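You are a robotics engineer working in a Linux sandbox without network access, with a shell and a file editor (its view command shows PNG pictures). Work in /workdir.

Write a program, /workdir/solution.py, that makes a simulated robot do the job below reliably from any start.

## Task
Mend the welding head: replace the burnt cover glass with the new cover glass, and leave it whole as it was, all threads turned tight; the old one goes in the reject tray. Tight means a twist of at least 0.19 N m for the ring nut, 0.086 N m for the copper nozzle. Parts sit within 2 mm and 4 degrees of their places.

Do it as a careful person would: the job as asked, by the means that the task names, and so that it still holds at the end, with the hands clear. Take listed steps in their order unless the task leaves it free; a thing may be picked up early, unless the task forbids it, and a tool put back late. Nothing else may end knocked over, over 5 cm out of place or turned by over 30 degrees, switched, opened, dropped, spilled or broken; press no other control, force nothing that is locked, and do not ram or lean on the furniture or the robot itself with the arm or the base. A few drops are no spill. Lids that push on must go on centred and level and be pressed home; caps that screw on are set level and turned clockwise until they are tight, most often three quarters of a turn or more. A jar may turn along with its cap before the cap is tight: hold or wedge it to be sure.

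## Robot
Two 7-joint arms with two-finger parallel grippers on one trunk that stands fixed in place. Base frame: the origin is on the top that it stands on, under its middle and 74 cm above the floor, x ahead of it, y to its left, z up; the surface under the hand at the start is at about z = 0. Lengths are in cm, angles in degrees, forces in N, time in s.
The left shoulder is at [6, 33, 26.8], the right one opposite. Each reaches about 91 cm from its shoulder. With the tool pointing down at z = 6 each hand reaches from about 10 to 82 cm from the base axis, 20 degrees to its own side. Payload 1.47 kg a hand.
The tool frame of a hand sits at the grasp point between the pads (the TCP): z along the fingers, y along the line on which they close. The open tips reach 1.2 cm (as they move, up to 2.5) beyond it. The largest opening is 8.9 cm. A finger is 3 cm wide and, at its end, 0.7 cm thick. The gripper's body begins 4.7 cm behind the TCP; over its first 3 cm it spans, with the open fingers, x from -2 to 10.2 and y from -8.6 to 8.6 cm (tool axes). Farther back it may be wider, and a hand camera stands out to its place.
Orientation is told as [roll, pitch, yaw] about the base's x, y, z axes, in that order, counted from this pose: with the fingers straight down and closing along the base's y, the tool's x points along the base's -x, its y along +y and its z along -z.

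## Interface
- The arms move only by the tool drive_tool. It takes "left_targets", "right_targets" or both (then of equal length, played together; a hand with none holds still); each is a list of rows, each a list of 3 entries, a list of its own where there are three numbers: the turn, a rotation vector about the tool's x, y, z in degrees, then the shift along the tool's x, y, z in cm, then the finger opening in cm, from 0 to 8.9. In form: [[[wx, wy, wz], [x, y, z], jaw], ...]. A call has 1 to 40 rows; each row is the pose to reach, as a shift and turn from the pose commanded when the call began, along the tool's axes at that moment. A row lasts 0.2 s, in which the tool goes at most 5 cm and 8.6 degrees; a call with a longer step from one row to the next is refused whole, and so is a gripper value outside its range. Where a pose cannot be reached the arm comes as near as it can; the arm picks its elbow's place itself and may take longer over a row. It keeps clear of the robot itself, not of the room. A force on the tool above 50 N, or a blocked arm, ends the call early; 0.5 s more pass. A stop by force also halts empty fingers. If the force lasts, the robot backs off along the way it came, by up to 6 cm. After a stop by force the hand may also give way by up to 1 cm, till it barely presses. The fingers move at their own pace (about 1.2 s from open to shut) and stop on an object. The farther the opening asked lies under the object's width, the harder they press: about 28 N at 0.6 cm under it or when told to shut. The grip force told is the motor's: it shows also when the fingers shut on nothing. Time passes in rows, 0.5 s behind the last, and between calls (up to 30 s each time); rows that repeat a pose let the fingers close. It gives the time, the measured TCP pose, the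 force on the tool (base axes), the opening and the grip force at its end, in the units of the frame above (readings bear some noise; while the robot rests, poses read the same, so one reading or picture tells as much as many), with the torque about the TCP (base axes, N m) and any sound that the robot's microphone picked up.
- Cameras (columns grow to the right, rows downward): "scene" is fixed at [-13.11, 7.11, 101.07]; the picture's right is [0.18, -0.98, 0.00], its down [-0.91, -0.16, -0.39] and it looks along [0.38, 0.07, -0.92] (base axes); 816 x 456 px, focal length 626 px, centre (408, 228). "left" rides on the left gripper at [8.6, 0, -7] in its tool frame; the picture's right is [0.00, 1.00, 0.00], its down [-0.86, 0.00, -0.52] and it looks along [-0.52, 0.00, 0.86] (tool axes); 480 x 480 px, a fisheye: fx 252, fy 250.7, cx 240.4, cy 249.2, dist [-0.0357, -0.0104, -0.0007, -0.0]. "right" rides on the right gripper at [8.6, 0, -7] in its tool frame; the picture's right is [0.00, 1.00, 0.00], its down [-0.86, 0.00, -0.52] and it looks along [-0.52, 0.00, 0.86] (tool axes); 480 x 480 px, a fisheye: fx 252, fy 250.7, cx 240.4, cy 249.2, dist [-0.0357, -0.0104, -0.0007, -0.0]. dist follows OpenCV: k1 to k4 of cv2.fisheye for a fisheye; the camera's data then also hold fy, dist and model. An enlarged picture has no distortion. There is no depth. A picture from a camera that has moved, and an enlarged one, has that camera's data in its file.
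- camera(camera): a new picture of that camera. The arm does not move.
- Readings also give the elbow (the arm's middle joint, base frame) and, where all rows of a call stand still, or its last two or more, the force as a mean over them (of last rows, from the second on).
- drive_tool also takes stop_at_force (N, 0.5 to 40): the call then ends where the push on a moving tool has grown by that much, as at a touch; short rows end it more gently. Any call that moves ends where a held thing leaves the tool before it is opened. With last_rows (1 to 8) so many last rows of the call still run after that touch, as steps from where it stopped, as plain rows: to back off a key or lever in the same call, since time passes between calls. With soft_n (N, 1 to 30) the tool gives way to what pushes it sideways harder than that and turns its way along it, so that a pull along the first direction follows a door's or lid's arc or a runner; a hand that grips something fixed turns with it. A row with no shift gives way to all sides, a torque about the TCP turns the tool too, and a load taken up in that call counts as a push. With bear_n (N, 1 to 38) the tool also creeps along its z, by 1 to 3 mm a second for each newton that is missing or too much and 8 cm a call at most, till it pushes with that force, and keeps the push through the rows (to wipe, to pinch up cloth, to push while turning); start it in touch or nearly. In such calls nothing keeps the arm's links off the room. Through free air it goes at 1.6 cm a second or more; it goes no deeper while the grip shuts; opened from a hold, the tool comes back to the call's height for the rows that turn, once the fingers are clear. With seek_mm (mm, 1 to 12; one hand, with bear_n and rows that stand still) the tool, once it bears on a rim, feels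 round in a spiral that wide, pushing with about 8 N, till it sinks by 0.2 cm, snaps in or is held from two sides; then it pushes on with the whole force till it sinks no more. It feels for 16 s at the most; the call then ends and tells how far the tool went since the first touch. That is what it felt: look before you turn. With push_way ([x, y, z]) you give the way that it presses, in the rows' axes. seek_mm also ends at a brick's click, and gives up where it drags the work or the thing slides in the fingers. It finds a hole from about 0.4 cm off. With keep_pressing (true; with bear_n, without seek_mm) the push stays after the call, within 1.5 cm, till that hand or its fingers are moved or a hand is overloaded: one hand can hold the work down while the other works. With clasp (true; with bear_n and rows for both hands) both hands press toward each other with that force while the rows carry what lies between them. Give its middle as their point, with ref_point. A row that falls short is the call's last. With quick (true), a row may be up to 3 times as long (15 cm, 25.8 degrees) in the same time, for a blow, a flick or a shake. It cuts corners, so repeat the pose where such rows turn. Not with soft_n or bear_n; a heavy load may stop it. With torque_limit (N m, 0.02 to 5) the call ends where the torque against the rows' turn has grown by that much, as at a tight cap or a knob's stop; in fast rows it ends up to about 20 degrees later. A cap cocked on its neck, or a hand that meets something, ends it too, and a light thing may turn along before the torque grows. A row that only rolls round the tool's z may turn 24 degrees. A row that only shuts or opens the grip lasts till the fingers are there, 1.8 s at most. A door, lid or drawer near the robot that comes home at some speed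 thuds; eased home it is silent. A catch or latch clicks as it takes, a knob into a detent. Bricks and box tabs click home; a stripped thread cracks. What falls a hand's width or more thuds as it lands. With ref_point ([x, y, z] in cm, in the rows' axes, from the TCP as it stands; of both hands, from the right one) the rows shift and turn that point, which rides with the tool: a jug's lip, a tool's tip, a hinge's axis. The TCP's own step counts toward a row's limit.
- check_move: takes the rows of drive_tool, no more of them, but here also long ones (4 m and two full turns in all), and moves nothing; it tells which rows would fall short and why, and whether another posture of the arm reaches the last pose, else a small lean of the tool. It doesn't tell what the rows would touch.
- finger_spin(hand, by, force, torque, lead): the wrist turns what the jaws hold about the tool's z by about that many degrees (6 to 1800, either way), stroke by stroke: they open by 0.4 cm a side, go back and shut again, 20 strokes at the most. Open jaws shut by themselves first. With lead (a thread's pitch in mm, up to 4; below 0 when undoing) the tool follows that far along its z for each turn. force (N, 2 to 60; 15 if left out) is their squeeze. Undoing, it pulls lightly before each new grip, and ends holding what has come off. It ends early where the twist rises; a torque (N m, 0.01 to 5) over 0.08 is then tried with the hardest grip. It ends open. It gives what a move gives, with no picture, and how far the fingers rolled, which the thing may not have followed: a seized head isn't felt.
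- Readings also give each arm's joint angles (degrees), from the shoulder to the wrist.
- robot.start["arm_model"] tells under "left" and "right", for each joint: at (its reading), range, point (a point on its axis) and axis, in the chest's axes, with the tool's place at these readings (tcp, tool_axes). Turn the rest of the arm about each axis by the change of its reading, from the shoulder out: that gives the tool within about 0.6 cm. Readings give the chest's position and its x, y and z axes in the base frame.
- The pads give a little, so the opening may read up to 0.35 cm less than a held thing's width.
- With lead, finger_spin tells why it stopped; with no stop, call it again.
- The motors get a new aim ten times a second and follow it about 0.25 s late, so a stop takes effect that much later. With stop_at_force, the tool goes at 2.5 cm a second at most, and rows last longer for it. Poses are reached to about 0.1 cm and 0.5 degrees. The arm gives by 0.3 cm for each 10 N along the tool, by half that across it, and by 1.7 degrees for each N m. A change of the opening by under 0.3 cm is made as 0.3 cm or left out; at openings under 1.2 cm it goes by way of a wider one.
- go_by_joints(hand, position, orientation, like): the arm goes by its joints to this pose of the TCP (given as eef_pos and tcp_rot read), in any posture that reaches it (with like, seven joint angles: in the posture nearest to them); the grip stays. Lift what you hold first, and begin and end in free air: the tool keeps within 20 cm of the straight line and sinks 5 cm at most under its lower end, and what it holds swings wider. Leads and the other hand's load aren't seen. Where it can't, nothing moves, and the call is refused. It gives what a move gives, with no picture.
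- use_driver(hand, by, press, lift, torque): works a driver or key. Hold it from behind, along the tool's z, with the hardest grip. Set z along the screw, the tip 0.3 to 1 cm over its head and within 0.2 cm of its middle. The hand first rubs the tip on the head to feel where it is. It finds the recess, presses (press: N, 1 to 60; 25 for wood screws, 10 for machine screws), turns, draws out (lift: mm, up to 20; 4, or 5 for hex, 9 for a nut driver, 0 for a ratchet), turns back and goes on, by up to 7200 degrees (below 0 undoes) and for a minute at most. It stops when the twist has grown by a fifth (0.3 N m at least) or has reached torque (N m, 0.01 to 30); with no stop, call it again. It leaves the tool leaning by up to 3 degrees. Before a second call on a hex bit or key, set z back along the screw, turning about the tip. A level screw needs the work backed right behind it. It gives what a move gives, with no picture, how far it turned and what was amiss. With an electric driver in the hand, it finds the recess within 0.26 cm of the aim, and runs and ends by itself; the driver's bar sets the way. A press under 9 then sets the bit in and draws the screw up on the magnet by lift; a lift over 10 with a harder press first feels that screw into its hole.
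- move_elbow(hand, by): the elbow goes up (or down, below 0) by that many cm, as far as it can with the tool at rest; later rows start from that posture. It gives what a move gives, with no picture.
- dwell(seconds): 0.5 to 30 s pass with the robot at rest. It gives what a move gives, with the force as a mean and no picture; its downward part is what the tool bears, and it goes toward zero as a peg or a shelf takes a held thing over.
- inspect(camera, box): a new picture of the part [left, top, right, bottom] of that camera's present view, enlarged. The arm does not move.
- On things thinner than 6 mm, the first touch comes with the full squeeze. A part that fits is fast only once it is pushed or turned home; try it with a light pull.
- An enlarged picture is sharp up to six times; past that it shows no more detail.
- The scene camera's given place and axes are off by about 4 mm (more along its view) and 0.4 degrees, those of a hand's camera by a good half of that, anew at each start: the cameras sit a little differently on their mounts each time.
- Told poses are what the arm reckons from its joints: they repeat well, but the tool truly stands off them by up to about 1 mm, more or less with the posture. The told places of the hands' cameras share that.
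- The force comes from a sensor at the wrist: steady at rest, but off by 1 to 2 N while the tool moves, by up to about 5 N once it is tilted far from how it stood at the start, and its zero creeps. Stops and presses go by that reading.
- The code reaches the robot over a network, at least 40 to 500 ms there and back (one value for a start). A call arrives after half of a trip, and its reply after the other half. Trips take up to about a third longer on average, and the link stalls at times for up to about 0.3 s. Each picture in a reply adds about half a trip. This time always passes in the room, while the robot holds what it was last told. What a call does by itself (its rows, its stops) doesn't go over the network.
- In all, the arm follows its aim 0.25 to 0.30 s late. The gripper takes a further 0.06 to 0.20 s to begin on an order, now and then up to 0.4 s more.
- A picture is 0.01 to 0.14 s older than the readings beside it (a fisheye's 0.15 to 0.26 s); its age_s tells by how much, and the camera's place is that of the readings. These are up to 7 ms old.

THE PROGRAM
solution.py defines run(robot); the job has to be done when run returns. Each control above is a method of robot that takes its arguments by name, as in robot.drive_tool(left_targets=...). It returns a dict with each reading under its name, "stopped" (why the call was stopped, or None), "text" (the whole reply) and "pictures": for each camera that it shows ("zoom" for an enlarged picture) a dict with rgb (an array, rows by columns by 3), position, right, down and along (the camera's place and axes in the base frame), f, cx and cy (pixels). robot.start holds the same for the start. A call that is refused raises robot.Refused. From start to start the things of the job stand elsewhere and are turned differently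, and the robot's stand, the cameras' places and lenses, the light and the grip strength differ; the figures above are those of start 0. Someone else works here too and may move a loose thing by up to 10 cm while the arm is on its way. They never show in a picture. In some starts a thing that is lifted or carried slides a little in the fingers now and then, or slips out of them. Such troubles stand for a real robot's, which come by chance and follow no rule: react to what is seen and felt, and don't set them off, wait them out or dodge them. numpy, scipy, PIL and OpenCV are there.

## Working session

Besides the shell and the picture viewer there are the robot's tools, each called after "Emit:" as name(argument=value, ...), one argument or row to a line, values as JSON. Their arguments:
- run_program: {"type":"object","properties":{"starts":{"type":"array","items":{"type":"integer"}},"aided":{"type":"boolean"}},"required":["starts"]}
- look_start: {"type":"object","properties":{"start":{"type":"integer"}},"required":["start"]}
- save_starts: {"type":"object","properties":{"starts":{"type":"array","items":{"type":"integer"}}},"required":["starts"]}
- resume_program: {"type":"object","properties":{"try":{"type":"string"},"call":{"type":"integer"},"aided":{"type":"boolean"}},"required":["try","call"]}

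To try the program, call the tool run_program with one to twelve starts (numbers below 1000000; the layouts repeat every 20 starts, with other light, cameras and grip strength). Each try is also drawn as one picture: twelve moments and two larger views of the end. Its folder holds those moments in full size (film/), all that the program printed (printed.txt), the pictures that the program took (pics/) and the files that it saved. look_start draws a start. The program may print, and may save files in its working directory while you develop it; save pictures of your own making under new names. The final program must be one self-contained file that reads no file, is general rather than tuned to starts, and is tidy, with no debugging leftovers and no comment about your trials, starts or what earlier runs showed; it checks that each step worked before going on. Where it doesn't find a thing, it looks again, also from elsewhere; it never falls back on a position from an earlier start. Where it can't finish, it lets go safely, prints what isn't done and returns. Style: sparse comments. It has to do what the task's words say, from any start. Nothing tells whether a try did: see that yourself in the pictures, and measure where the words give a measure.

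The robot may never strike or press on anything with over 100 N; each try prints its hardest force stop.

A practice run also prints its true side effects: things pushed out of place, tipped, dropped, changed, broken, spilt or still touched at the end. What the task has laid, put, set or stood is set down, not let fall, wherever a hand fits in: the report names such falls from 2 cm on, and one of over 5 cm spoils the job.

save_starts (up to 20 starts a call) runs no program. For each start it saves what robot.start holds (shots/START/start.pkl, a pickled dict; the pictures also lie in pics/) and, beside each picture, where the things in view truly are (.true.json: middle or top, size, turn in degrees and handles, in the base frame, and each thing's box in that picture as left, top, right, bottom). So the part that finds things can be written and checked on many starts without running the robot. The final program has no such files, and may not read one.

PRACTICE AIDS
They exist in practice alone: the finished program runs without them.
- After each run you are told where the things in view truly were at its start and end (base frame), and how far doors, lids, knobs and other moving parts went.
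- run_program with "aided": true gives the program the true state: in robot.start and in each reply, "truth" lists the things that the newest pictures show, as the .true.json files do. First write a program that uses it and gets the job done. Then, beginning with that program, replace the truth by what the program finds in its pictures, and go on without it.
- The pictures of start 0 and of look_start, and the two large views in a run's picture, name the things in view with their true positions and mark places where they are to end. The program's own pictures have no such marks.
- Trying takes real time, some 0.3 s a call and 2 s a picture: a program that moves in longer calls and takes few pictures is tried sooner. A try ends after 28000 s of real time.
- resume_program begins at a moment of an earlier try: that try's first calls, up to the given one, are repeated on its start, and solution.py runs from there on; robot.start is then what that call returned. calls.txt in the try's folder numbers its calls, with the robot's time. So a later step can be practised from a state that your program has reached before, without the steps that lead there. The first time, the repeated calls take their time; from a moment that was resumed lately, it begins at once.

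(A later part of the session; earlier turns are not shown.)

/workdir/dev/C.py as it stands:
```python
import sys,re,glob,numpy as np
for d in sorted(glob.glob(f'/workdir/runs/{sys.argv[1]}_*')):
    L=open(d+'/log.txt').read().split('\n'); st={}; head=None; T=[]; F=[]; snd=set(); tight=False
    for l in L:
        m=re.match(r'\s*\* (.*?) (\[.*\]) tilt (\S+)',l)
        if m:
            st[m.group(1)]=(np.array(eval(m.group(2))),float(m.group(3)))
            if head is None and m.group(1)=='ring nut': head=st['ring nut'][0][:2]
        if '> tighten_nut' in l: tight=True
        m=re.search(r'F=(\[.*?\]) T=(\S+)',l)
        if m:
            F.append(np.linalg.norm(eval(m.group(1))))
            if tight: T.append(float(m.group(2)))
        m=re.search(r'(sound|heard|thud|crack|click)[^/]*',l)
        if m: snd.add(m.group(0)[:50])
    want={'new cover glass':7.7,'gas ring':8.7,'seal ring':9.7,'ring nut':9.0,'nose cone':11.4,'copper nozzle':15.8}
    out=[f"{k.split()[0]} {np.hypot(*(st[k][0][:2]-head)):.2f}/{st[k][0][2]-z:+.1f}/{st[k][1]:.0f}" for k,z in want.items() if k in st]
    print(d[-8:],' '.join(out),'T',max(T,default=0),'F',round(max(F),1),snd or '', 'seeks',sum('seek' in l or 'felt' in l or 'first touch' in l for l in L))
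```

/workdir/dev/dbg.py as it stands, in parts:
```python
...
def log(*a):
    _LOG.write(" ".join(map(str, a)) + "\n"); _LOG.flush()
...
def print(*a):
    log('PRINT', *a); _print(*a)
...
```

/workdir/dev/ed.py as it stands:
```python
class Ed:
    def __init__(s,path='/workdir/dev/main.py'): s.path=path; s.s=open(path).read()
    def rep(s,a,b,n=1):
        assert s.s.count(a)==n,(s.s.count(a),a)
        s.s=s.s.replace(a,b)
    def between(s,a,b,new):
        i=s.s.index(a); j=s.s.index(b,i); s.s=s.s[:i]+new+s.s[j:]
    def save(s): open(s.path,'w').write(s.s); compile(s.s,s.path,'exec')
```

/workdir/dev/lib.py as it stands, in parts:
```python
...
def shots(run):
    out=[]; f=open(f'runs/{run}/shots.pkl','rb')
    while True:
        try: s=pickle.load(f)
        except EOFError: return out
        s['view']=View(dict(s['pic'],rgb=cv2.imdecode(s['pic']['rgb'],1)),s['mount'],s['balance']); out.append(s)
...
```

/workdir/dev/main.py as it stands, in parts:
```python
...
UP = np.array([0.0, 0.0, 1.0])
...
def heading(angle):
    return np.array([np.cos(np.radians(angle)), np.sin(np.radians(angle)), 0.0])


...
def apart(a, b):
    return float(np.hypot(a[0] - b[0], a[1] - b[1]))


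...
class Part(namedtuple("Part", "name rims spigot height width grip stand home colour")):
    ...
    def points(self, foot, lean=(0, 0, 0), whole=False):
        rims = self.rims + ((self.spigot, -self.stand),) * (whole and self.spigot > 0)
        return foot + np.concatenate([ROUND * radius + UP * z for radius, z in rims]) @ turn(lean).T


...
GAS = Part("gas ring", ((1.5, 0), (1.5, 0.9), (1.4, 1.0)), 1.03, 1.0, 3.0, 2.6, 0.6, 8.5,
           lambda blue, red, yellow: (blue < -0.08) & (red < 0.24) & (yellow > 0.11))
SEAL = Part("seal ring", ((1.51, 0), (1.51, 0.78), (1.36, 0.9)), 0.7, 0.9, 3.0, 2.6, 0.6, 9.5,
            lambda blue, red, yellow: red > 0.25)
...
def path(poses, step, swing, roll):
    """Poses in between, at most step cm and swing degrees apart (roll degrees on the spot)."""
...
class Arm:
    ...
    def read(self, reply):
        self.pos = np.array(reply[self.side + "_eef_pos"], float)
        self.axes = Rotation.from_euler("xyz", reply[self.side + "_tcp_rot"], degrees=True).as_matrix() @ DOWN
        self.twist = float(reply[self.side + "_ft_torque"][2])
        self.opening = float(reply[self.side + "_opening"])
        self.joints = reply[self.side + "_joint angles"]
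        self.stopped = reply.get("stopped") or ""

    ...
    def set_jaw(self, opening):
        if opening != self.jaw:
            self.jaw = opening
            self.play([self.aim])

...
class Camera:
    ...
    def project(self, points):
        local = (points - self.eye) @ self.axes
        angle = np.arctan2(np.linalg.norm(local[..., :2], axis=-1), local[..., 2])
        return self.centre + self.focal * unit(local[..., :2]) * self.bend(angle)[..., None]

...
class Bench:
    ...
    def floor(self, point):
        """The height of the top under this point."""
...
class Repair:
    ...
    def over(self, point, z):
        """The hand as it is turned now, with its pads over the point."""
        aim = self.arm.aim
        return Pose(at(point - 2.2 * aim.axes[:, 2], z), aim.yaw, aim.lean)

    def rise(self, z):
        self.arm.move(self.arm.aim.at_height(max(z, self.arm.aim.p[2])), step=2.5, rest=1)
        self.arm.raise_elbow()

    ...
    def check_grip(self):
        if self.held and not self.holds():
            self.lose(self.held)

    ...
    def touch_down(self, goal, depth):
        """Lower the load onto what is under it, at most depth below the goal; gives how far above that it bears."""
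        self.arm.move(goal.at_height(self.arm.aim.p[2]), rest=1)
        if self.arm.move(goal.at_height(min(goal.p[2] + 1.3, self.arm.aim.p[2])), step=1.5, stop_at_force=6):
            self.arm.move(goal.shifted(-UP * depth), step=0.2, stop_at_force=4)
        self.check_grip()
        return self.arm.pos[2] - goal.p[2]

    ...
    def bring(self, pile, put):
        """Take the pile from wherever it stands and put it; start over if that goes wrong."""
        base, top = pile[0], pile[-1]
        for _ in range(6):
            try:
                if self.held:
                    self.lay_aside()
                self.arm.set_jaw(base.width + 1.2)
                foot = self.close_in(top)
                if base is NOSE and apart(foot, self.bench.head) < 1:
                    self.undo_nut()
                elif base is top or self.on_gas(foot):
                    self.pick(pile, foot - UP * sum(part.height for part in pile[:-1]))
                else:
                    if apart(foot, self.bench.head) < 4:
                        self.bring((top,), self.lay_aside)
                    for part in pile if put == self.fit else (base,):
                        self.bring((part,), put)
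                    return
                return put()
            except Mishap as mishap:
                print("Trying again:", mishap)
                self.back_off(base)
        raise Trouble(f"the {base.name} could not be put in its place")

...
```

```bash
cd /workdir && python3 - <<'EOF'
exec(open('dev/ed.py').read()); e=Ed()
e.rep('''                    if apart(foot, self.bench.head) < 4:
                        self.bring((top,), self.lay_aside)
''','''                    if apart(foot, self.bench.head) < 4 or foot[2] > self.bench.floor(foot) + top.stand + 0.4:
                        self.bring((top,), self.lay_aside)
''')
e.save()
EOF
cat > dev/x12.py <<'EOF'

# practice only: perch a ring off-centre
_pick0 = Repair.pick
_N = []
def _perch(self, pile, foot):
    if pile != (GAS, SEAL) or len(_N) > 0 and _N[-1] == 'done':
        return _pick0(self, pile, foot)
    rng = np.random.default_rng(int(abs(self.eye.first['rgb'][::7, ::7].astype(int).sum())))
    mode = MODES[int(round(self.bench.head[0] + self.bench.head[1])) % len(MODES)]
    in_head = apart(foot, self.bench.head) < 1
    if in_head == (mode == 'table'):
        return _pick0(self, pile, foot)
    _N.append('done')
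    what, f = ((GAS, SEAL), foot) if mode == 'both' else ((SEAL,), foot + UP)
    _pick0(self, what, f)
    off = heading(rng.uniform(0, 360)) * rng.uniform(0.35, 0.75)
    print('DROP', mode, np.round(off, 2))
    self.touch_down(self.over(f + off, f[2] + 2.6), 0.2); jaw = self.arm.jaw
    self.arm.set_jaw(jaw + 1.6); self.rise(f[2] + 7); self.arm.set_jaw(jaw)
    self.held = pile
    for p in pile: self.bench.things.pop(p.name, None)
    self.check_grip()
MODES = 'seal', 'table', 'both'
Repair.pick = _perch
EOF
cat dev/main.py dev/dbg.py dev/x12.py > solution.py; python3 -m py_compile solution.py; rm -rf __pycache__
```

```text
(no output)
```

Emit:
run_program(
  starts=[0,1,2,3,4,5,6,7,8],
  aided=true,
)

```text
start 0: the program ran to its end; ended at 565 s after 438 calls; force stops 0; side effects: none; picture: runs/052_start0/film.png
truly, at the start (base frame, cm): new cover glass middle [27.6, -2.0, 0.8], turned -42.0 degrees; nose cone middle [22.0, 20.0, 11.4], turned -90.0 degrees; spatter shield middle [22.0, 20.0, 13.9], turned -90.0 degrees; ring nut middle [22.0, 20.0, 9.0], turned -90.0 degrees; copper nozzle middle [22.0, 20.0, 15.8], turned -90.0 degrees; reject tray top [16.8, -1.2, 0.4], turned -73.0 degrees; leaflet middle [44.4, 20.9, 13.3], turned -82.0 degrees; bench bin middle [53.0, 62.0, 4.3], turned -90.0 degrees; reject tray middle [16.8, -1.2, 1.3], turned -73.0 degrees
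truly, at the end (base frame, cm): new cover glass middle [22.0, 20.0, 7.7], turned -43.0 degrees; nose cone middle [22.1, 20.0, 11.4], turned -90.0 degrees; spatter shield middle [22.1, 20.0, 13.9], turned -90.0 degrees; ring nut middle [22.0, 20.0, 9.0], turned -118.0 degrees; copper nozzle middle [22.1, 20.0, 15.8], turned -90.0 degrees; burnt cover glass middle [16.8, -1.1, 1.2], turned -42.0 degrees; reject tray top [16.8, -1.1, 0.4], turned -73.0 degrees; reject tray middle [16.8, -1.1, 1.3], turned -73.0 degrees; leaflet middle [44.4, 20.9, 13.3], turned -82.0 degrees
DROP seal [-0.42  0.46  0.  ]
Trying again: the gas ring slipped out of the fingers
Trying again: the gas ring sits askew in the fingers
Trying again: the gas ring sits askew in the fingers
Trying again: the gas ring sits askew in the fingers
Trying again: the gas ring sits askew in the fingers
The cover glass is replaced and the ring nut is tight.
t 564.6 calls 438

start 1: the program ran to its end; ended at 419 s after 301 calls; force stops 0; side effects: none; picture: runs/052_start1/film.png
truly, at the start (base frame, cm): new cover glass middle [17.8, -18.8, 0.8], turned 64.0 degrees; nose cone middle [27.0, 10.0, 11.4], turned -90.0 degrees; spatter shield middle [27.0, 10.0, 13.9], turned -90.0 degrees; ring nut middle [27.0, 10.0, 9.0], turned -90.0 degrees; copper nozzle middle [27.0, 10.0, 15.8], turned -90.0 degrees; reject tray top [33.3, -10.7, 0.4], turned -154.0 degrees; leaflet middle [53.9, 11.2, 13.3], turned -97.0 degrees; reject tray middle [33.3, -10.7, 1.3], turned -154.0 degrees
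truly, at the end (base frame, cm): new cover glass middle [27.0, 10.0, 7.7], turned 64.0 degrees; nose cone middle [27.0, 10.0, 11.4], turned -90.0 degrees; spatter shield middle [27.0, 10.0, 13.9], turned -90.0 degrees; ring nut middle [27.0, 10.0, 9.0], turned -119.0 degrees; copper nozzle middle [27.0, 10.0, 15.8], turned -90.0 degrees; burnt cover glass middle [33.3, -10.6, 1.2], turned -76.0 degrees; reject tray top [33.3, -10.6, 0.4], turned -154.0 degrees; reject tray middle [33.3, -10.6, 1.3], turned -154.0 degrees; leaflet middle [53.9, 11.2, 13.3], turned -97.0 degrees
DROP table [ 0.01 -0.68  0.  ]
Trying again: the gas ring slipped out of the fingers
The cover glass is replaced and the ring nut is tight.
t 419.2 calls 301

start 2: the program ran to its end; ended at 509 s after 351 calls; force stops 0; side effects: none; picture: runs/052_start2/film.png
truly, at the start (base frame, cm): new cover glass middle [12.1, 0.9, 0.8], turned 85.0 degrees; nose cone middle [27.0, 25.0, 11.4], turned -90.0 degrees; spatter shield middle [27.0, 25.0, 13.9], turned -90.0 degrees; ring nut middle [27.0, 25.0, 9.0], turned -90.0 degrees; copper nozzle middle [27.0, 25.0, 15.8], turned -90.0 degrees; reject tray top [21.6, 7.5, 0.4], turned -84.0 degrees; leaflet middle [51.1, 30.2, 13.3], turned -71.0 degrees; reject tray middle [21.6, 7.5, 1.3], turned -84.0 degrees
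truly, at the end (base frame, cm): new cover glass middle [27.0, 25.0, 7.7], turned -94.0 degrees; nose cone middle [27.0, 25.0, 11.4], turned -90.0 degrees; spatter shield middle [27.0, 25.0, 13.9], turned -90.0 degrees; ring nut middle [27.0, 25.0, 9.0], turned -118.0 degrees; copper nozzle middle [27.0, 25.0, 15.8], turned -90.0 degrees; burnt cover glass middle [21.6, 7.4, 1.2], turned -90.0 degrees; reject tray top [21.6, 7.5, 0.4], turned -84.0 degrees; reject tray middle [21.6, 7.5, 1.3], turned -84.0 degrees
DROP table [0.26 0.63 0.  ]
Trying again: the gas ring slipped out of the fingers
The cover glass is replaced and the ring nut is tight.
t 509.2 calls 351

start 3: the program ran to its end; ended at 369 s after 270 calls; force stops 0; side effects: none; picture: runs/052_start3/film.png
truly, at the start (base frame, cm): new cover glass middle [32.3, -8.3, 0.8], turned -50.0 degrees; nose cone middle [27.0, 10.0, 11.4], turned -90.0 degrees; spatter shield middle [27.0, 10.0, 13.9], turned -90.0 degrees; ring nut middle [27.0, 10.0, 9.0], turned -90.0 degrees; copper nozzle middle [27.0, 10.0, 15.8], turned -90.0 degrees; reject tray top [13.9, 3.6, 0.4], turned 126.0 degrees; leaflet middle [53.7, 14.1, 13.3], turned -103.0 degrees
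truly, at the end (base frame, cm): new cover glass middle [27.0, 10.0, 7.7], turned -6.0 degrees; nose cone middle [27.0, 10.0, 11.4], turned -90.0 degrees; spatter shield middle [27.0, 10.0, 13.9], turned -90.0 degrees; ring nut middle [27.0, 10.0, 9.0], turned -117.0 degrees; copper nozzle middle [27.0, 10.0, 15.8], turned -90.0 degrees; burnt cover glass middle [14.0, 3.5, 1.2], turned 119.0 degrees; reject tray top [14.0, 3.6, 0.4], turned 126.0 degrees; reject tray middle [14.0, 3.6, 1.3], turned 126.0 degrees; leaflet middle [53.7, 14.1, 13.3], turned -103.0 degrees
Trying again: the gas ring slipped out of the fingers
DROP table [ 0.09 -0.48  0.  ]
Trying again: the gas ring slipped out of the fingers
The cover glass is replaced and the ring nut is tight.
t 368.4 calls 270

start 4: the program ran to its end; ended at 485 s after 305 calls; force stops 0; side effects: none; picture: runs/052_start4/film.png
truly, at the start (base frame, cm): new cover glass middle [18.9, 13.5, 0.8], turned -150.0 degrees; nose cone middle [27.0, 25.0, 11.4], turned -90.0 degrees; spatter shield middle [27.0, 25.0, 13.9], turned -90.0 degrees; ring nut middle [27.0, 25.0, 9.0], turned -90.0 degrees; copper nozzle middle [27.0, 25.0, 15.8], turned -90.0 degrees; reject tray top [24.5, -0.7, 0.4], turned -75.0 degrees; leaflet middle [54.3, 28.8, 13.3], turned -94.0 degrees; reject tray middle [24.5, -0.7, 1.3], turned -75.0 degrees
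truly, at the end (base frame, cm): new cover glass middle [27.0, 25.0, 7.7], turned -138.0 degrees; nose cone middle [27.0, 25.1, 11.4], turned -90.0 degrees; spatter shield middle [27.0, 25.1, 13.9], turned -90.0 degrees; ring nut middle [27.0, 25.0, 9.0], turned -119.0 degrees; copper nozzle middle [27.0, 25.1, 15.8], turned -90.0 degrees; burnt cover glass middle [24.8, -0.6, 1.2], turned -91.0 degrees; reject tray top [24.5, -0.7, 0.4], turned -75.0 degrees; reject tray middle [24.5, -0.7, 1.3], turned -75.0 degrees
DROP table [-0.26 -0.65  0.  ]
Trying again: the gas ring slipped out of the fingers
The cover glass is replaced and the ring nut is tight.
t 484.4 calls 305

start 5: the program ran to its end; ended at 523 s after 295 calls; force stops 0; side effects: none; picture: runs/052_start5/film.png
truly, at the start (base frame, cm): new cover glass middle [24.7, -6.4, 0.8], turned 96.0 degrees; nose cone middle [27.0, 10.0, 11.4], turned -90.0 degrees; spatter shield middle [27.0, 10.0, 13.9], turned -90.0 degrees; ring nut middle [27.0, 10.0, 9.0], turned -90.0 degrees; copper nozzle middle [27.0, 10.0, 15.8], turned -90.0 degrees; reject tray top [26.4, -18.7, 0.4], turned -56.0 degrees; leaflet middle [52.1, 14.1, 13.3], turned -74.0 degrees; reject tray middle [26.4, -18.7, 1.3], turned -56.0 degrees
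truly, at the end (base frame, cm): new cover glass middle [27.0, 10.0, 7.7], turned 125.0 degrees; nose cone middle [27.0, 10.0, 11.4], turned -90.0 degrees; spatter shield middle [27.0, 10.0, 13.9], turned -90.0 degrees; ring nut middle [27.0, 10.0, 9.0], turned -117.0 degrees; copper nozzle middle [27.0, 10.0, 15.8], turned -90.0 degrees; burnt cover glass middle [26.4, -18.6, 1.2], turned -90.0 degrees; reject tray top [26.4, -18.6, 0.4], turned -56.0 degrees; reject tray middle [26.4, -18.6, 1.3], turned -56.0 degrees
DROP table [-0.04  0.5   0.  ]
Trying again: the gas ring slipped out of the fingers
The cover glass is replaced and the ring nut is tight.
t 522.8 calls 295

start 6: the program ran to its end; ended at 366 s after 247 calls; force stops 0; side effects: none; picture: runs/052_start6/film.png
truly, at the start (base frame, cm): new cover glass middle [32.1, -13.7, 0.8], turned -53.0 degrees; nose cone middle [27.0, 10.0, 11.4], turned -90.0 degrees; spatter shield middle [27.0, 10.0, 13.9], turned -90.0 degrees; ring nut middle [27.0, 10.0, 9.0], turned -90.0 degrees; copper nozzle middle [27.0, 10.0, 15.8], turned -90.0 degrees; reject tray top [17.9, -12.1, 0.4], turned -80.0 degrees; leaflet middle [51.9, 5.0, 13.3], turned -100.0 degrees; reject tray middle [17.9, -12.1, 1.3], turned -80.0 degrees
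truly, at the end (base frame, cm): new cover glass middle [27.0, 10.0, 7.7], turned -54.0 degrees; nose cone middle [27.0, 10.0, 11.4], turned -90.0 degrees; spatter shield middle [27.0, 10.0, 13.9], turned -90.0 degrees; ring nut middle [27.0, 10.0, 9.0], turned -119.0 degrees; copper nozzle middle [27.0, 10.0, 15.8], turned -90.0 degrees; burnt cover glass middle [18.0, -12.1, 1.2], turned -90.0 degrees; reject tray top [17.9, -12.1, 0.4], turned -80.0 degrees; reject tray middle [17.9, -12.1, 1.3], turned -80.0 degrees; leaflet middle [51.9, 5.0, 13.3], turned -100.0 degrees
DROP table [-0.23 -0.38  0.  ]
Trying again: the gas ring slipped out of the fingers
The cover glass is replaced and the ring nut is tight.
t 366.3 calls 247

start 7: the program ran to its end; ended at 344 s after 244 calls; force stops 0; side effects: none; picture: runs/052_start7/film.png
truly, at the start (base frame, cm): new cover glass middle [39.8, 0.4, 0.8], turned 147.0 degrees; nose cone middle [32.0, 20.0, 11.4], turned -90.0 degrees; spatter shield middle [32.0, 20.0, 13.9], turned -90.0 degrees; ring nut middle [32.0, 20.0, 9.0], turned -90.0 degrees; copper nozzle middle [32.0, 20.0, 15.8], turned -90.0 degrees; reject tray top [40.9, -13.4, 0.4], turned -86.0 degrees; reject tray middle [40.9, -13.4, 1.3], turned -86.0 degrees; leaflet middle [62.2, 27.5, 13.3], turned -87.0 degrees
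truly, at the end (base frame, cm): new cover glass middle [32.0, 20.0, 7.7], turned 149.0 degrees; nose cone middle [32.0, 20.0, 11.4], turned -91.0 degrees; spatter shield middle [32.0, 20.0, 13.9], turned -91.0 degrees; ring nut middle [32.0, 20.0, 9.0], turned -117.0 degrees; copper nozzle middle [32.0, 20.0, 15.8], turned -91.0 degrees; burnt cover glass middle [40.8, -13.4, 1.2], turned -91.0 degrees; reject tray top [40.9, -13.4, 0.4], turned -86.0 degrees; reject tray middle [40.9, -13.4, 1.3], turned -86.0 degrees
DROP table [0.09 0.34 0.  ]
Trying again: the gas ring slipped out of the fingers
The cover glass is replaced and the ring nut is tight.
t 343.6 calls 244

start 8: the program ran to its end; ended at 305 s after 241 calls; force stops 0; side effects: none; picture: runs/052_start8/film.png
truly, at the start (base frame, cm): new cover glass middle [19.5, 7.0, 0.8], turned 64.0 degrees; nose cone middle [27.0, 25.0, 11.4], turned -90.0 degrees; spatter shield middle [27.0, 25.0, 13.9], turned -90.0 degrees; ring nut middle [27.0, 25.0, 9.0], turned -90.0 degrees; copper nozzle middle [27.0, 25.0, 15.8], turned -90.0 degrees; reject tray top [30.7, 2.8, 0.4], turned -36.0 degrees; leaflet middle [52.9, 18.0, 13.3], turned -99.0 degrees; reject tray middle [30.7, 2.8, 1.3], turned -36.0 degrees; bench bin middle [58.0, 67.0, 4.3], turned -90.0 degrees
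truly, at the end (base frame, cm): new cover glass middle [27.0, 25.0, 7.7], turned 94.0 degrees; nose cone middle [26.9, 25.0, 11.4], turned -91.0 degrees; spatter shield middle [26.9, 25.0, 13.9], turned -91.0 degrees; ring nut middle [27.0, 25.0, 9.0], turned -118.0 degrees; copper nozzle middle [26.9, 25.0, 15.8], turned -91.0 degrees; burnt cover glass middle [30.8, 2.7, 1.2], turned -90.0 degrees; reject tray top [30.8, 2.9, 0.4], turned -36.0 degrees; reject tray middle [30.8, 2.9, 1.3], turned -36.0 degrees; leaflet middle [52.9, 18.0, 13.3], turned -99.0 degrees
DROP table [ 0.15 -0.4   0.  ]
Trying again: the gas ring slipped out of the fingers
The cover glass is replaced and the ring nut is tight.
t 304.5 calls 241
```

```bash
cd /workdir && python3 dev/C.py 052; for s in 0 2 4 5; do echo "=== $s"; awk '/PRINT DROP/{p=1} p' runs/052_start$s/log.txt | grep -v "^    \[" | grep -v "^> hover\|traces\|^> touch\|^< touch\|^> is_bare\|^< is_bare\|^> leave" | cut -c1-130 | head -42; done
```

```text
2_start0 new 0.00/+0.0/0 gas 0.00/+0.0/0 seal 0.10/+0.0/0 ring 0.00/+0.0/0 nose 0.10/+0.0/0 copper 0.10/+0.0/0 T 0.31 F 3.6  seeks 0
2_start1 new 0.00/+0.0/0 gas 0.00/+0.0/0 seal 0.00/+0.0/0 ring 0.00/+0.0/0 nose 0.00/+0.0/0 copper 0.00/+0.0/0 T 0.3 F 4.5  seeks 0
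2_start2 new 0.00/+0.0/0 gas 0.10/+0.0/0 seal 0.10/+0.0/0 ring 0.00/+0.0/0 nose 0.00/+0.0/0 copper 0.00/+0.0/0 T 0.31 F 3.7  seeks 0
2_start3 new 0.00/+0.0/0 gas 0.00/+0.0/0 seal 0.10/+0.0/0 ring 0.00/+0.0/0 nose 0.00/+0.0/0 copper 0.00/+0.0/0 T 0.31 F 3.2  seeks 0
2_start4 new 0.00/+0.0/0 gas 0.10/+0.0/0 seal 0.10/+0.0/0 ring 0.00/+0.0/0 nose 0.10/+0.0/0 copper 0.10/+0.0/0 T 0.34 F 5.9  seeks 0
2_start5 new 0.00/+0.0/0 gas 0.10/+0.0/0 seal 0.00/+0.0/0 ring 0.00/+0.0/0 nose 0.00/+0.0/0 copper 0.00/+0.0/0 T 0.32 F 3.9  seeks 1
2_start6 new 0.00/+0.0/0 gas 0.10/+0.0/0 seal 0.10/+0.0/0 ring 0.00/+0.0/0 nose 0.00/+0.0/0 copper 0.00/+0.0/0 T 0.31 F 7.8  seeks 0
2_start7 new 0.00/+0.0/0 gas 0.00/+0.0/0 seal 0.10/+0.0/0 ring 0.00/+0.0/0 nose 0.00/+0.0/0 copper 0.00/+0.0/0 T 0.34 F 7.3  seeks 1
2_start8 new 0.00/+0.0/0 gas 0.10/+0.0/0 seal 0.10/+0.0/0 ring 0.00/+0.0/0 nose 0.10/+0.0/0 copper 0.10/+0.0/0 T 0.32 F 3.8  seeks 0
=== 0
PRINT DROP seal [-0.42  0.46  0.  ]
        * seal ring [21.7, 20.4, 14.4] tilt 0 yaw -90.0
        * seal ring [21.6, 20.4, 10.9] tilt 0 yaw -90.0
        * seal ring [21.7, 20.5, 10.3] tilt 0 yaw -90.0
        * seal ring [21.7, 20.4, 10.3] tilt 0 yaw -90.0
> lose ((gas ring, seal ring))
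PRINT Trying again: the gas ring slipped out of the fingers
> back_off (gas ring)
> close_in (seal ring)
> stand_up (seal ring)
> locate (seal ring)
> examine (seal ring, [23.02 24.88  1.9 ])
      standing seal ring [21.66 20.39 10.1 ]
      standing seal ring None
> examine (seal ring, [21.74 19.98  9.95])
      standing seal ring [21.66 20.42 10.1 ]
      standing seal ring [21.74 20.11  9.5 ]
      anyhow seal ring 0.037 ([21.59 20.39 10.92], [ 0.02  0.06 -1.  ])
< examine  = ([21.59 20.39 10.92], [ 0.02  0.06 -1.  ])
< locate  = ([21.59 20.39 10.92], [ 0.02  0.06 -1.  ])
> look_over ()
> take_fallen (seal ring, [21.59 20.39 10.92], [ 0.02  0.06 -1.  ])
        * gas ring [21.8, 20.0, 8.8] tilt 4 yaw -89.0
        * seal ring [21.8, 20.1, 10.2] tilt 17 yaw -95.0
        * burnt cover glass [21.9, 20.0, 7.8] tilt 4 yaw -89.0
        * gas ring [21.5, 20.0, 15.7] tilt 4 yaw -89.0
        * seal ring [21.5, 20.1, 17.1] tilt 17 yaw -95.0
        * burnt cover glass [22.0, 20.0, 7.7] tilt 0 yaw -89.0
        * gas ring [21.8, 21.2, 15.8] tilt 22 yaw -88.0
        * seal ring [21.7, 20.8, 17.1] tilt 39 yaw -92.0
< take_fallen  = (0, 64.58)
> set_down_turned (0, 64.58)
        * gas ring [21.9, 21.2, 15.8] tilt 22 yaw -88.0
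        * gas ring [36.9, -11.2, 11.0] tilt 22 yaw -63.0
        * seal ring [37.0, -11.7, 12.3] tilt 39 yaw -67.0
        * gas ring [36.5, -9.0, 13.4] tilt 87 yaw -6.0
        * seal ring [36.6, -10.4, 13.5] tilt 103 yaw 64.0
        * gas ring [36.5, -9.0, 4.7] tilt 86 yaw -6.0
        * seal ring [36.7, -10.4, 4.8] tilt 103 yaw 64.0
        * gas ring [36.5, -9.0, 1.9] tilt 86 yaw -6.0
        * seal ring [36.7, -10.4, 2.0] tilt 103 yaw 64.0
        * gas ring [36.1, -6.3, 0.8] tilt 0 yaw -67.0
=== 2
PRINT DROP table [0.26 0.63 0.  ]
        * seal ring [15.3, 18.6, 6.6] tilt 0 yaw -90.0
        * seal ring [15.2, 18.5, 3.0] tilt 0 yaw -90.0
        * seal ring [15.3, 18.6, 2.4] tilt 0 yaw -90.0
        * seal ring [15.2, 18.6, 2.4] tilt 0 yaw -90.0
> lose ((gas ring, seal ring))
PRINT Trying again: the gas ring slipped out of the fingers
> back_off (gas ring)
> close_in (seal ring)
> stand_up (seal ring)
> locate (seal ring)
> examine (seal ring, [15.51 18.45  1.5 ])
      standing seal ring [15.2  18.58  2.2 ]
      standing seal ring None
      anyhow seal ring 0.069 ([15.01 18.43  2.7 ], [ 0.62  0.34 -0.71])
< examine  = ([15.01 18.43  2.7 ], [ 0.62  0.34 -0.71])
< locate  = ([15.01 18.43  2.7 ], [ 0.62  0.34 -0.71])
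> look_over ()
> take_fallen (seal ring, [15.01 18.43  2.7 ], [ 0.62  0.34 -0.71])
        * gas ring [14.8, 18.3, 0.8] tilt 0 yaw -91.0
        * seal ring [14.8, 18.3, 1.8] tilt 0 yaw -95.0
        * gas ring [14.9, 18.3, 7.8] tilt 0 yaw -91.0
        * seal ring [14.9, 18.3, 8.7] tilt 0 yaw -95.0
< take_fallen  = (0, 45.17)
> set_down_turned (0, 45.17)
        * gas ring [32.8, -2.5, 11.2] tilt 0 yaw -61.0
        * seal ring [32.8, -2.5, 12.1] tilt 0 yaw -65.0
        * gas ring [33.8, -0.6, 11.5] tilt 46 yaw -53.0
        * seal ring [33.5, -1.2, 12.2] tilt 46 yaw -56.0
        * gas ring [33.9, -0.5, 2.9] tilt 46 yaw -53.0
        * seal ring [33.6, -1.1, 3.6] tilt 46 yaw -56.0
        * gas ring [33.9, -0.6, 1.3] tilt 46 yaw -53.0
        * seal ring [33.6, -1.2, 1.9] tilt 46 yaw -56.0
        * gas ring [33.9, -0.6, 1.3] tilt 48 yaw -52.0
        * seal ring [33.6, -1.3, 1.9] tilt 48 yaw -55.0
< set_down_turned  = True
> locate (seal ring)
> examine (seal ring, [33.39 -1.65  1.1 ])
      standing seal ring None
      standing seal ring None
      anyhow seal ring 0.047 ([33.42 -1.67  2.21], [ 0.35  0.69 -0.63])
< examine  = ([33.42 -1.67  2.21], [ 0.35  0.69 -0.63])
=== 4
PRINT DROP table [-0.26 -0.65  0.  ]
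        * seal ring [36.6, -2.8, 6.5] tilt 0 yaw -90.0
        * seal ring [36.6, -2.7, 3.0] tilt 0 yaw -90.0
        * seal ring [36.6, -2.7, 2.4] tilt 0 yaw -90.0
> lose ((gas ring, seal ring))
PRINT Trying again: the gas ring slipped out of the fingers
> back_off (gas ring)
> close_in (seal ring)
> stand_up (seal ring)
> locate (seal ring)
> examine (seal ring, [37.11 -2.68  1.5 ])
      standing seal ring [36.67 -2.68  2.2 ]
      standing seal ring [36.65 -2.62  2.2 ]
< examine  = ([36.65 -2.62  2.2 ], [0. 0. 1.])
< locate  = ([36.65 -2.62  2.2 ], [0. 0. 1.])
< stand_up  = [36.65 -2.62  2.2 ]
< close_in  = [36.65 -2.62  2.2 ]
> bring ((seal ring), g)
> close_in (seal ring)
      standing seal ring [37.   -2.68  1.6 ]
< close_in  = [37.   -2.68  1.6 ]
> pick ((seal ring), [37.   -2.68  1.6 ])
        * seal ring [36.6, -2.8, 2.4] tilt 0 yaw -90.0
        * seal ring [36.6, -2.8, 7.7] tilt 0 yaw -90.0
> lay_aside ()
        * seal ring [14.7, 20.0, 11.1] tilt 0 yaw -90.0
> set_down ([15.  20.   0.6])
        * seal ring [14.7, 19.9, 2.6] tilt 0 yaw -90.0
        * seal ring [14.7, 20.0, 0.8] tilt 0 yaw -90.0
        * seal ring [14.7, 19.9, 0.8] tilt 0 yaw -90.0
> close_in (seal ring)
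      standing seal ring [14.77 19.93  0.6 ]
< close_in  = [14.77 19.93  0.6 ]
> bring ((gas ring), g)
> close_in (gas ring)
> stand_up (gas ring)
> locate (gas ring)
> examine (gas ring, [37.   -2.17  1.1 ])
      standing gas ring [36.91 -2.01  0.6 ]
      standing gas ring [36.9  -2.01  0.6 ]
< examine  = ([36.9  -2.01  0.6 ], [0. 0. 1.])
< locate  = ([36.9  -2.01  0.6 ], [0. 0. 1.])
=== 5
PRINT DROP table [-0.04  0.5   0.  ]
        * seal ring [39.0, -17.5, 6.6] tilt 0 yaw -90.0
        * seal ring [39.0, -17.4, 3.0] tilt 0 yaw -90.0
        * seal ring [39.0, -17.4, 2.4] tilt 0 yaw -90.0
> lose ((gas ring, seal ring))
PRINT Trying again: the gas ring slipped out of the fingers
> back_off (gas ring)
> close_in (seal ring)
> stand_up (seal ring)
> locate (seal ring)
> examine (seal ring, [ 39.31 -17.56   1.5 ])
      standing seal ring [ 38.96 -17.45   2.2 ]
      standing seal ring [ 39.02 -17.44   2.2 ]
< examine  = ([ 39.02 -17.44   2.2 ], [0. 0. 1.])
< locate  = ([ 39.02 -17.44   2.2 ], [0. 0. 1.])
< stand_up  = [ 39.02 -17.44   2.2 ]
< close_in  = [ 39.02 -17.44   2.2 ]
> bring ((seal ring), g)
> close_in (seal ring)
      standing seal ring None
      standing seal ring [ 38.89 -17.69   1.6 ]
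< close_in  = [ 38.89 -17.69   1.6 ]
> pick ((seal ring), [ 38.89 -17.69   1.6 ])
        * seal ring [39.0, -17.4, 2.4] tilt 1 yaw -90.0
        * seal ring [39.0, -17.4, 7.8] tilt 1 yaw -90.0
> lay_aside ()
        * seal ring [18.7, -2.1, 11.2] tilt 0 yaw 60.0
        * seal ring [18.7, -2.1, 11.3] tilt 0 yaw 60.0
> set_down ([19.  -2.   0.6])
        * seal ring [18.7, -2.1, 2.8] tilt 0 yaw 60.0
        * seal ring [18.7, -2.1, 0.8] tilt 0 yaw 60.0
> close_in (seal ring)
      standing seal ring [18.72 -2.1   0.6 ]
< close_in  = [18.72 -2.1   0.6 ]
> bring ((gas ring), g)
> close_in (gas ring)
> stand_up (gas ring)
> locate (gas ring)
> examine (gas ring, [ 38.7  -17.96   1.1 ])
      standing gas ring [ 38.92 -18.03   0.6 ]
      standing gas ring [ 38.92 -18.02   0.6 ]
< examine  = ([ 38.92 -18.02   0.6 ], [0. 0. 1.])
```

```bash
cd /workdir && awk '/PRINT DROP/{p=1} p' runs/052_start0/log.txt | grep -v "^    \[" | grep -v "^> hover\|traces\|^> touch\|^< touch\|^> is_bare\|^< is_bare\|^> leave" | cut -c1-130 | sed -n 42,200p | grep -n "" | sed -n 1,170p | grep -v "cover glass\|nose\|shield\|nut\|nozzle"
```

```text
1:        * gas ring [36.1, -6.3, 0.8] tilt 0 yaw -67.0
2:        * seal ring [36.6, -12.9, 0.8] tilt 180 yaw 40.0
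3:< set_down_turned  = True
4:> locate (seal ring)
5:> examine (seal ring, [ 36.51 -12.46   1.5 ])
6:      standing seal ring None
7:      standing seal ring None
8:      anyhow seal ring 0.041 ([ 36.62 -12.95   1.04], [-0.09  0.06 -0.99])
9:< examine  = ([ 36.62 -12.95   1.04], [-0.09  0.06 -0.99])
10:< locate  = ([ 36.62 -12.95   1.04], [-0.09  0.06 -0.99])
11:> look_over ()
12:> take_fallen (seal ring, [ 36.62 -12.95   1.04], [-0.09  0.06 -0.99])
13:        * seal ring [36.6, -12.9, 7.8] tilt 180 yaw 40.0
14:        * seal ring [35.9, -12.5, 7.8] tilt 158 yaw 42.0
15:< take_fallen  = (0, 61.65)
16:> set_down_turned (0, 61.65)
17:        * seal ring [33.0, -21.6, 11.7] tilt 158 yaw -28.0
18:        * seal ring [33.3, -19.7, 13.2] tilt 96 yaw -12.0
19:        * seal ring [33.3, -19.8, 4.5] tilt 96 yaw -12.0
20:        * seal ring [33.4, -19.8, 1.8] tilt 96 yaw -12.0
21:        * seal ring [33.2, -22.3, 0.8] tilt 1 yaw 11.0
22:        * seal ring [33.2, -22.3, 0.8] tilt 0 yaw 11.0
23:< set_down_turned  = True
24:> locate (seal ring)
25:> examine (seal ring, [ 33.16 -22.02   1.5 ])
26:      standing seal ring [ 33.33 -22.37   0.6 ]
27:      standing seal ring [ 33.24 -22.38   0.6 ]
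28:< examine  = ([ 33.24 -22.38   0.6 ], [0. 0. 1.])
29:< locate  = ([ 33.24 -22.38   0.6 ], [0. 0. 1.])
30:< stand_up  = [ 33.24 -22.38   0.6 ]
31:< close_in  = [ 33.24 -22.38   0.6 ]
32:> bring ((gas ring), g)
33:> close_in (gas ring)
34:> stand_up (gas ring)
35:> locate (gas ring)
36:> examine (gas ring, [21.48 -4.53  1.1 ])
37:      standing gas ring None
38:      standing gas ring None
39:> examine (gas ring, [35.87 -6.41  1.5 ])
40:      standing gas ring [36.11 -6.27  0.6 ]
41:      standing gas ring [36.08 -6.35  0.6 ]
42:< examine  = ([36.08 -6.35  0.6 ], [0. 0. 1.])
43:< locate  = ([36.08 -6.35  0.6 ], [0. 0. 1.])
44:< stand_up  = [36.08 -6.35  0.6 ]
45:< close_in  = [36.08 -6.35  0.6 ]
46:> pick ((gas ring), [36.08 -6.35  0.6 ])
47:        * gas ring [36.1, -6.4, 0.8] tilt 0 yaw -67.0
48:        * gas ring [36.1, -6.4, 5.7] tilt 0 yaw -67.0
49:> lay_aside ()
50:        * gas ring [25.0, 8.0, 10.7] tilt 0 yaw -82.0
51:> set_down ([25.   8.   0.6])
52:        * gas ring [25.0, 8.0, 2.2] tilt 0 yaw -82.0
53:        * gas ring [25.0, 8.0, 0.8] tilt 0 yaw -82.0
54:> close_in (gas ring)
55:      standing gas ring [25.01  8.04  0.6 ]
56:< close_in  = [25.01  8.04  0.6 ]
57:> bring ((burnt glass), g)
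58:> close_in (burnt glass)
59:      standing burnt glass [21.86 19.97  6.9 ]
60:< close_in  = [21.86 19.97  6.9 ]
61:> pick ((burnt glass), [21.86 19.97  6.9 ])
63:> discard ()
65:> find_tray ()
66:> set_down ([16.8 -1.   0.4])
70:        * reject tray [16.8, -1.1, 1.3] tilt 0 yaw -73.0
71:> close_in (burnt glass)
72:      standing burnt glass [16.8  -1.13  0.4 ]
73:< close_in  = [16.8  -1.13  0.4 ]
74:> bring ((new glass), g)
75:> close_in (new glass)
76:      standing new glass [27.53 -2.05  0.  ]
77:< close_in  = [27.53 -2.05  0.  ]
78:> pick ((new glass), [27.53 -2.05  0.  ])
81:> fit ()
83:> insert (10.32)
84:> in_hand ()
86:      matches new glass (Match([22.19 19.92  9.93], lean [ 0.1 -0.6], misfit 0.019))
87:< in_hand  = [ 0.19  0.   -0.26]
91:> close_in (new glass)
92:      standing new glass [21.88 19.93  6.9 ]
93:< close_in  = [21.88 19.93  6.9 ]
94:> bring ((gas ring, seal ring), g)
95:> close_in (seal ring)
96:      standing seal ring [ 33.32 -22.31   0.6 ]
97:< close_in  = [ 33.32 -22.31   0.6 ]
98:> bring ((gas ring), g)
99:> close_in (gas ring)
100:      standing gas ring [25.03  7.93  0.6 ]
101:< close_in  = [25.03  7.93  0.6 ]
102:> pick ((gas ring), [25.03  7.93  0.6 ])
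103:        * gas ring [25.1, 7.9, 0.8] tilt 0 yaw -82.0
104:        * gas ring [25.2, 7.9, 5.7] tilt 0 yaw -82.0
105:> fit ()
106:        * gas ring [22.1, 19.9, 11.9] tilt 0 yaw -127.0
107:> insert (11.10)
108:> in_hand ()
109:      matches gas ring (Match([22.   19.91 11.84], lean [ 3.3 -4.9], misfit 0.076))
110:PRINT Trying again: the gas ring sits askew in the fingers
111:> back_off (gas ring)
112:        * gas ring [22.0, 19.9, 13.5] tilt 0 yaw -127.0
113:> lay_aside ()
114:        * gas ring [27.1, 5.9, 10.5] tilt 0 yaw -142.0
115:        * gas ring [27.1, 5.9, 10.6] tilt 0 yaw -142.0
116:> set_down ([27.   6.   0.6])
117:        * gas ring [27.1, 5.9, 2.0] tilt 0 yaw -142.0
118:        * gas ring [27.1, 6.0, 0.8] tilt 0 yaw -142.0
119:> close_in (gas ring)
120:      standing gas ring [27.09  5.94  0.6 ]
121:< close_in  = [27.09  5.94  0.6 ]
122:> close_in (gas ring)
123:      standing gas ring [27.1   5.94  0.6 ]
124:< close_in  = [27.1   5.94  0.6 ]
125:> pick ((gas ring), [27.1   5.94  0.6 ])
126:        * gas ring [27.0, 6.0, 5.7] tilt 0 yaw -142.0
127:> fit ()
128:        * gas ring [22.0, 20.0, 12.0] tilt 0 yaw -142.0
129:> insert (11.10)
130:> in_hand ()
131:      matches gas ring (Match([21.91 20.04 11.97], lean [ 5.3 -3.9], misfit 0.075))
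132:PRINT Trying again: the gas ring sits askew in the fingers
133:> back_off (gas ring)
134:        * gas ring [22.0, 19.9, 13.5] tilt 0 yaw -142.0
135:> lay_aside ()
136:        * gas ring [27.0, 5.9, 10.6] tilt 0 yaw -142.0
137:        * gas ring [27.0, 6.1, 10.6] tilt 0 yaw -142.0
138:> set_down ([27.   6.   0.6])
139:        * gas ring [27.0, 6.0, 2.1] tilt 0 yaw -142.0
140:        * gas ring [27.0, 6.1, 0.8] tilt 0 yaw -142.0
141:> close_in (gas ring)
142:      standing gas ring [26.99  6.02  0.6 ]
143:< close_in  = [26.99  6.02  0.6 ]
144:> close_in (gas ring)
145:      standing gas ring [27.02  6.03  0.6 ]
146:< close_in  = [27.02  6.03  0.6 ]
147:> pick ((gas ring), [27.02  6.03  0.6 ])
148:        * gas ring [27.0, 6.1, 5.7] tilt 0 yaw -142.0
149:> fit ()
150:        * gas ring [22.0, 20.0, 11.9] tilt 0 yaw -142.0
151:> insert (11.10)
152:> in_hand ()
153:      matches gas ring (Match([21.86 20.09 11.86], lean [ 5.  -3.7], misfit 0.072))
154:PRINT Trying again: the gas ring sits askew in the fingers
155:> back_off (gas ring)
156:        * gas ring [21.9, 20.1, 13.5] tilt 0 yaw -142.0
157:> lay_aside ()
158:        * gas ring [22.0, 20.1, 13.5] tilt 0 yaw -142.0
159:        * gas ring [27.0, 6.0, 10.6] tilt 0 yaw -148.0
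```

```bash
cd /workdir && grep -n "matches gas ring" -B2 runs/052_start0/log.txt | grep inspect; grep -h "matches gas ring" runs/0[3-5]*/log.txt | sed 's/.*lean/lean/' | head -60; sed -n 1,30p dev/t20.py; cat dev/lib.py | head -40
```

```text
483-    [260] inspect 
532-    [282] inspect 
582-    [305] inspect 
632-    [327] inspect 
681-    [349] inspect 
lean [-2.6 -2.2], misfit 0.061))
lean [-3.1 -0.7], misfit 0.035))
lean [-2.3 -3. ], misfit 0.050))
lean [ 3.3 -4.9], misfit 0.076))
lean [ 5.3 -3.9], misfit 0.075))
lean [ 5.  -3.7], misfit 0.072))
lean [ 5.  -3.8], misfit 0.080))
lean [ 4.9 -3.9], misfit 0.088))
lean [ 1.4 -2.9], misfit 0.059))
lean [-1.8 -2. ], misfit 0.032))
exec(open('/workdir/dev/lib.py').read())
rows=[[],[]]
for run in ['029_start57','029_start42','029_start43']:
    for s in shots(run):
        if s['kind']=='close' and s['args'][1:]==(2.0,): rows[0].append(s['view'].picture['rgb']); print(run,s['truth']['new cover glass'])
S=[s for s in shots('029_start43') if s['kind']=='close' and len(s['args'])>1 and apart(s['args'][0],s['truth']['copper nozzle'][0])<3 and s['truth']['copper nozzle'][1]>45]
for s in S[:6]:
    v=s['view']; im=v.picture['rgb'].copy(); m=NOSE.colour(*v.tints); rows[1].append(im)
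    print(s['call'],s['truth']['copper nozzle'],[np.percentile(t[m],[2,10,50,90,98]).round(2) for t in v.tints])
for run in ['024_start42','024_start43','024_start46','024_start50','024_start52','024_start55','024_start56','024_start58']:
    S=[s for s in shots(run) if s['kind']=='close']
    v=S[1]['view']; m=cv2.erode(NOSE.colour(*v.tints).astype(np.uint8),np.ones((3,3)))>0
    w=[s for s in S if abs(s['args'][0][2]-9.95)<.1][0]['view']; k=cv2.erode(SEAL.colour(*w.tints).astype(np.uint8),np.ones((3,3)))>0
    print(run,'nozzle yellow',np.percentile(v.tints[2][m],[1,5,50,95]).round(2),'seal',np.percentile(w.tints[2][k],[5,50,95,99]).round(2))
save('dev/o.png',rows,320)
import pickle, json, glob, sys, os, time
os.chdir('/workdir')
exec(open('dev/main.py').read())
np.set_printoptions(linewidth=200,suppress=True)
def truth(ts, name):
    for t in ts:
        if t['name'] == name and 'centre' in t: return t
def save(path, rows, size=None):
    if size: rows=[[cv2.resize(i,(size,size),interpolation=cv2.INTER_AREA if size<i.shape[0] else cv2.INTER_CUBIC) for i in r] for r in rows]
    n=max(len(r) for r in rows); rows=[r+[np.zeros_like(r[0])]*(n-len(r)) for r in rows]
    cv2.imwrite(path, np.vstack([np.hstack(r) for r in rows])[:,:,::-1])
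def loadpic(path):
    j=json.load(open(path[:-4]+'.json')); p={k:(np.array(v,float) if isinstance(v,list) else v) for k,v in j.items()}
    p['rgb']=cv2.imread(path)[:,:,::-1].copy(); return p
def shots(run):
    out=[]; f=open(f'runs/{run}/shots.pkl','rb')
    while True:
        try: s=pickle.load(f)
        except EOFError: return out
        s['view']=View(dict(s['pic'],rgb=cv2.imdecode(s['pic']['rgb'],1)),s['mount'],s['balance']); out.append(s)
NOZZLE=NOSE
PARTS={p.name:p for p in (NOZZLE,GLASS,BURNT,GAS,SEAL)}
def overlay(v,part,pts=None):
    im=v.picture['rgb'].copy()
    for b in v.patches(part.colour(*v.tints)): cv2.polylines(im,[b.astype(np.int32)],True,(0,255,0),1)
    if pts is not None:
        for u in v.project(pts): cv2.circle(im,tuple(np.round(u).astype(int)),1,(255,255,0),-1)
    return im
```

```bash
cd /workdir && cat > dev/t21.py <<'EOF'
exec(open('/workdir/dev/lib.py').read())
rows=[[],[]]
S=[s for r in sorted(glob.glob('runs/0[3-5]*')) if os.path.exists(r+'/shots.pkl') and 'matches gas ring' in open(r+'/log.txt').read() for s in shots(r[5:]) if s['kind']=='close' and s['held']==['gas ring']]
print(len(S))
pickle.dump([{k:v for k,v in s.items() if k!='view'} for s in S],open('dev/gas.pkl','wb'))
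for s in S[::2][:5]:
    v=s['view']; im=v.picture['rgb'].copy(); rows[0].append(im.copy())
    m=GAS.colour(*v.tints).astype(np.uint8)
    for b in cv2.findContours(cv2.morphologyEx(m,cv2.MORPH_OPEN,np.ones((5,5))),cv2.RETR_EXTERNAL,cv2.CHAIN_APPROX_NONE)[0]: cv2.polylines(im,[b],True,(0,255,0),1)
    c=np.array(s['truth']['gas ring'][0]); 
    for u in v.project(GAS.points(c-UP*0.2)): cv2.circle(im,tuple(np.round(u).astype(int)),1,(255,0,0),-1)
    rows[1].append(im)
save('dev/o.png',rows,380)
EOF
python3 dev/t21.py
```

```text
10
```

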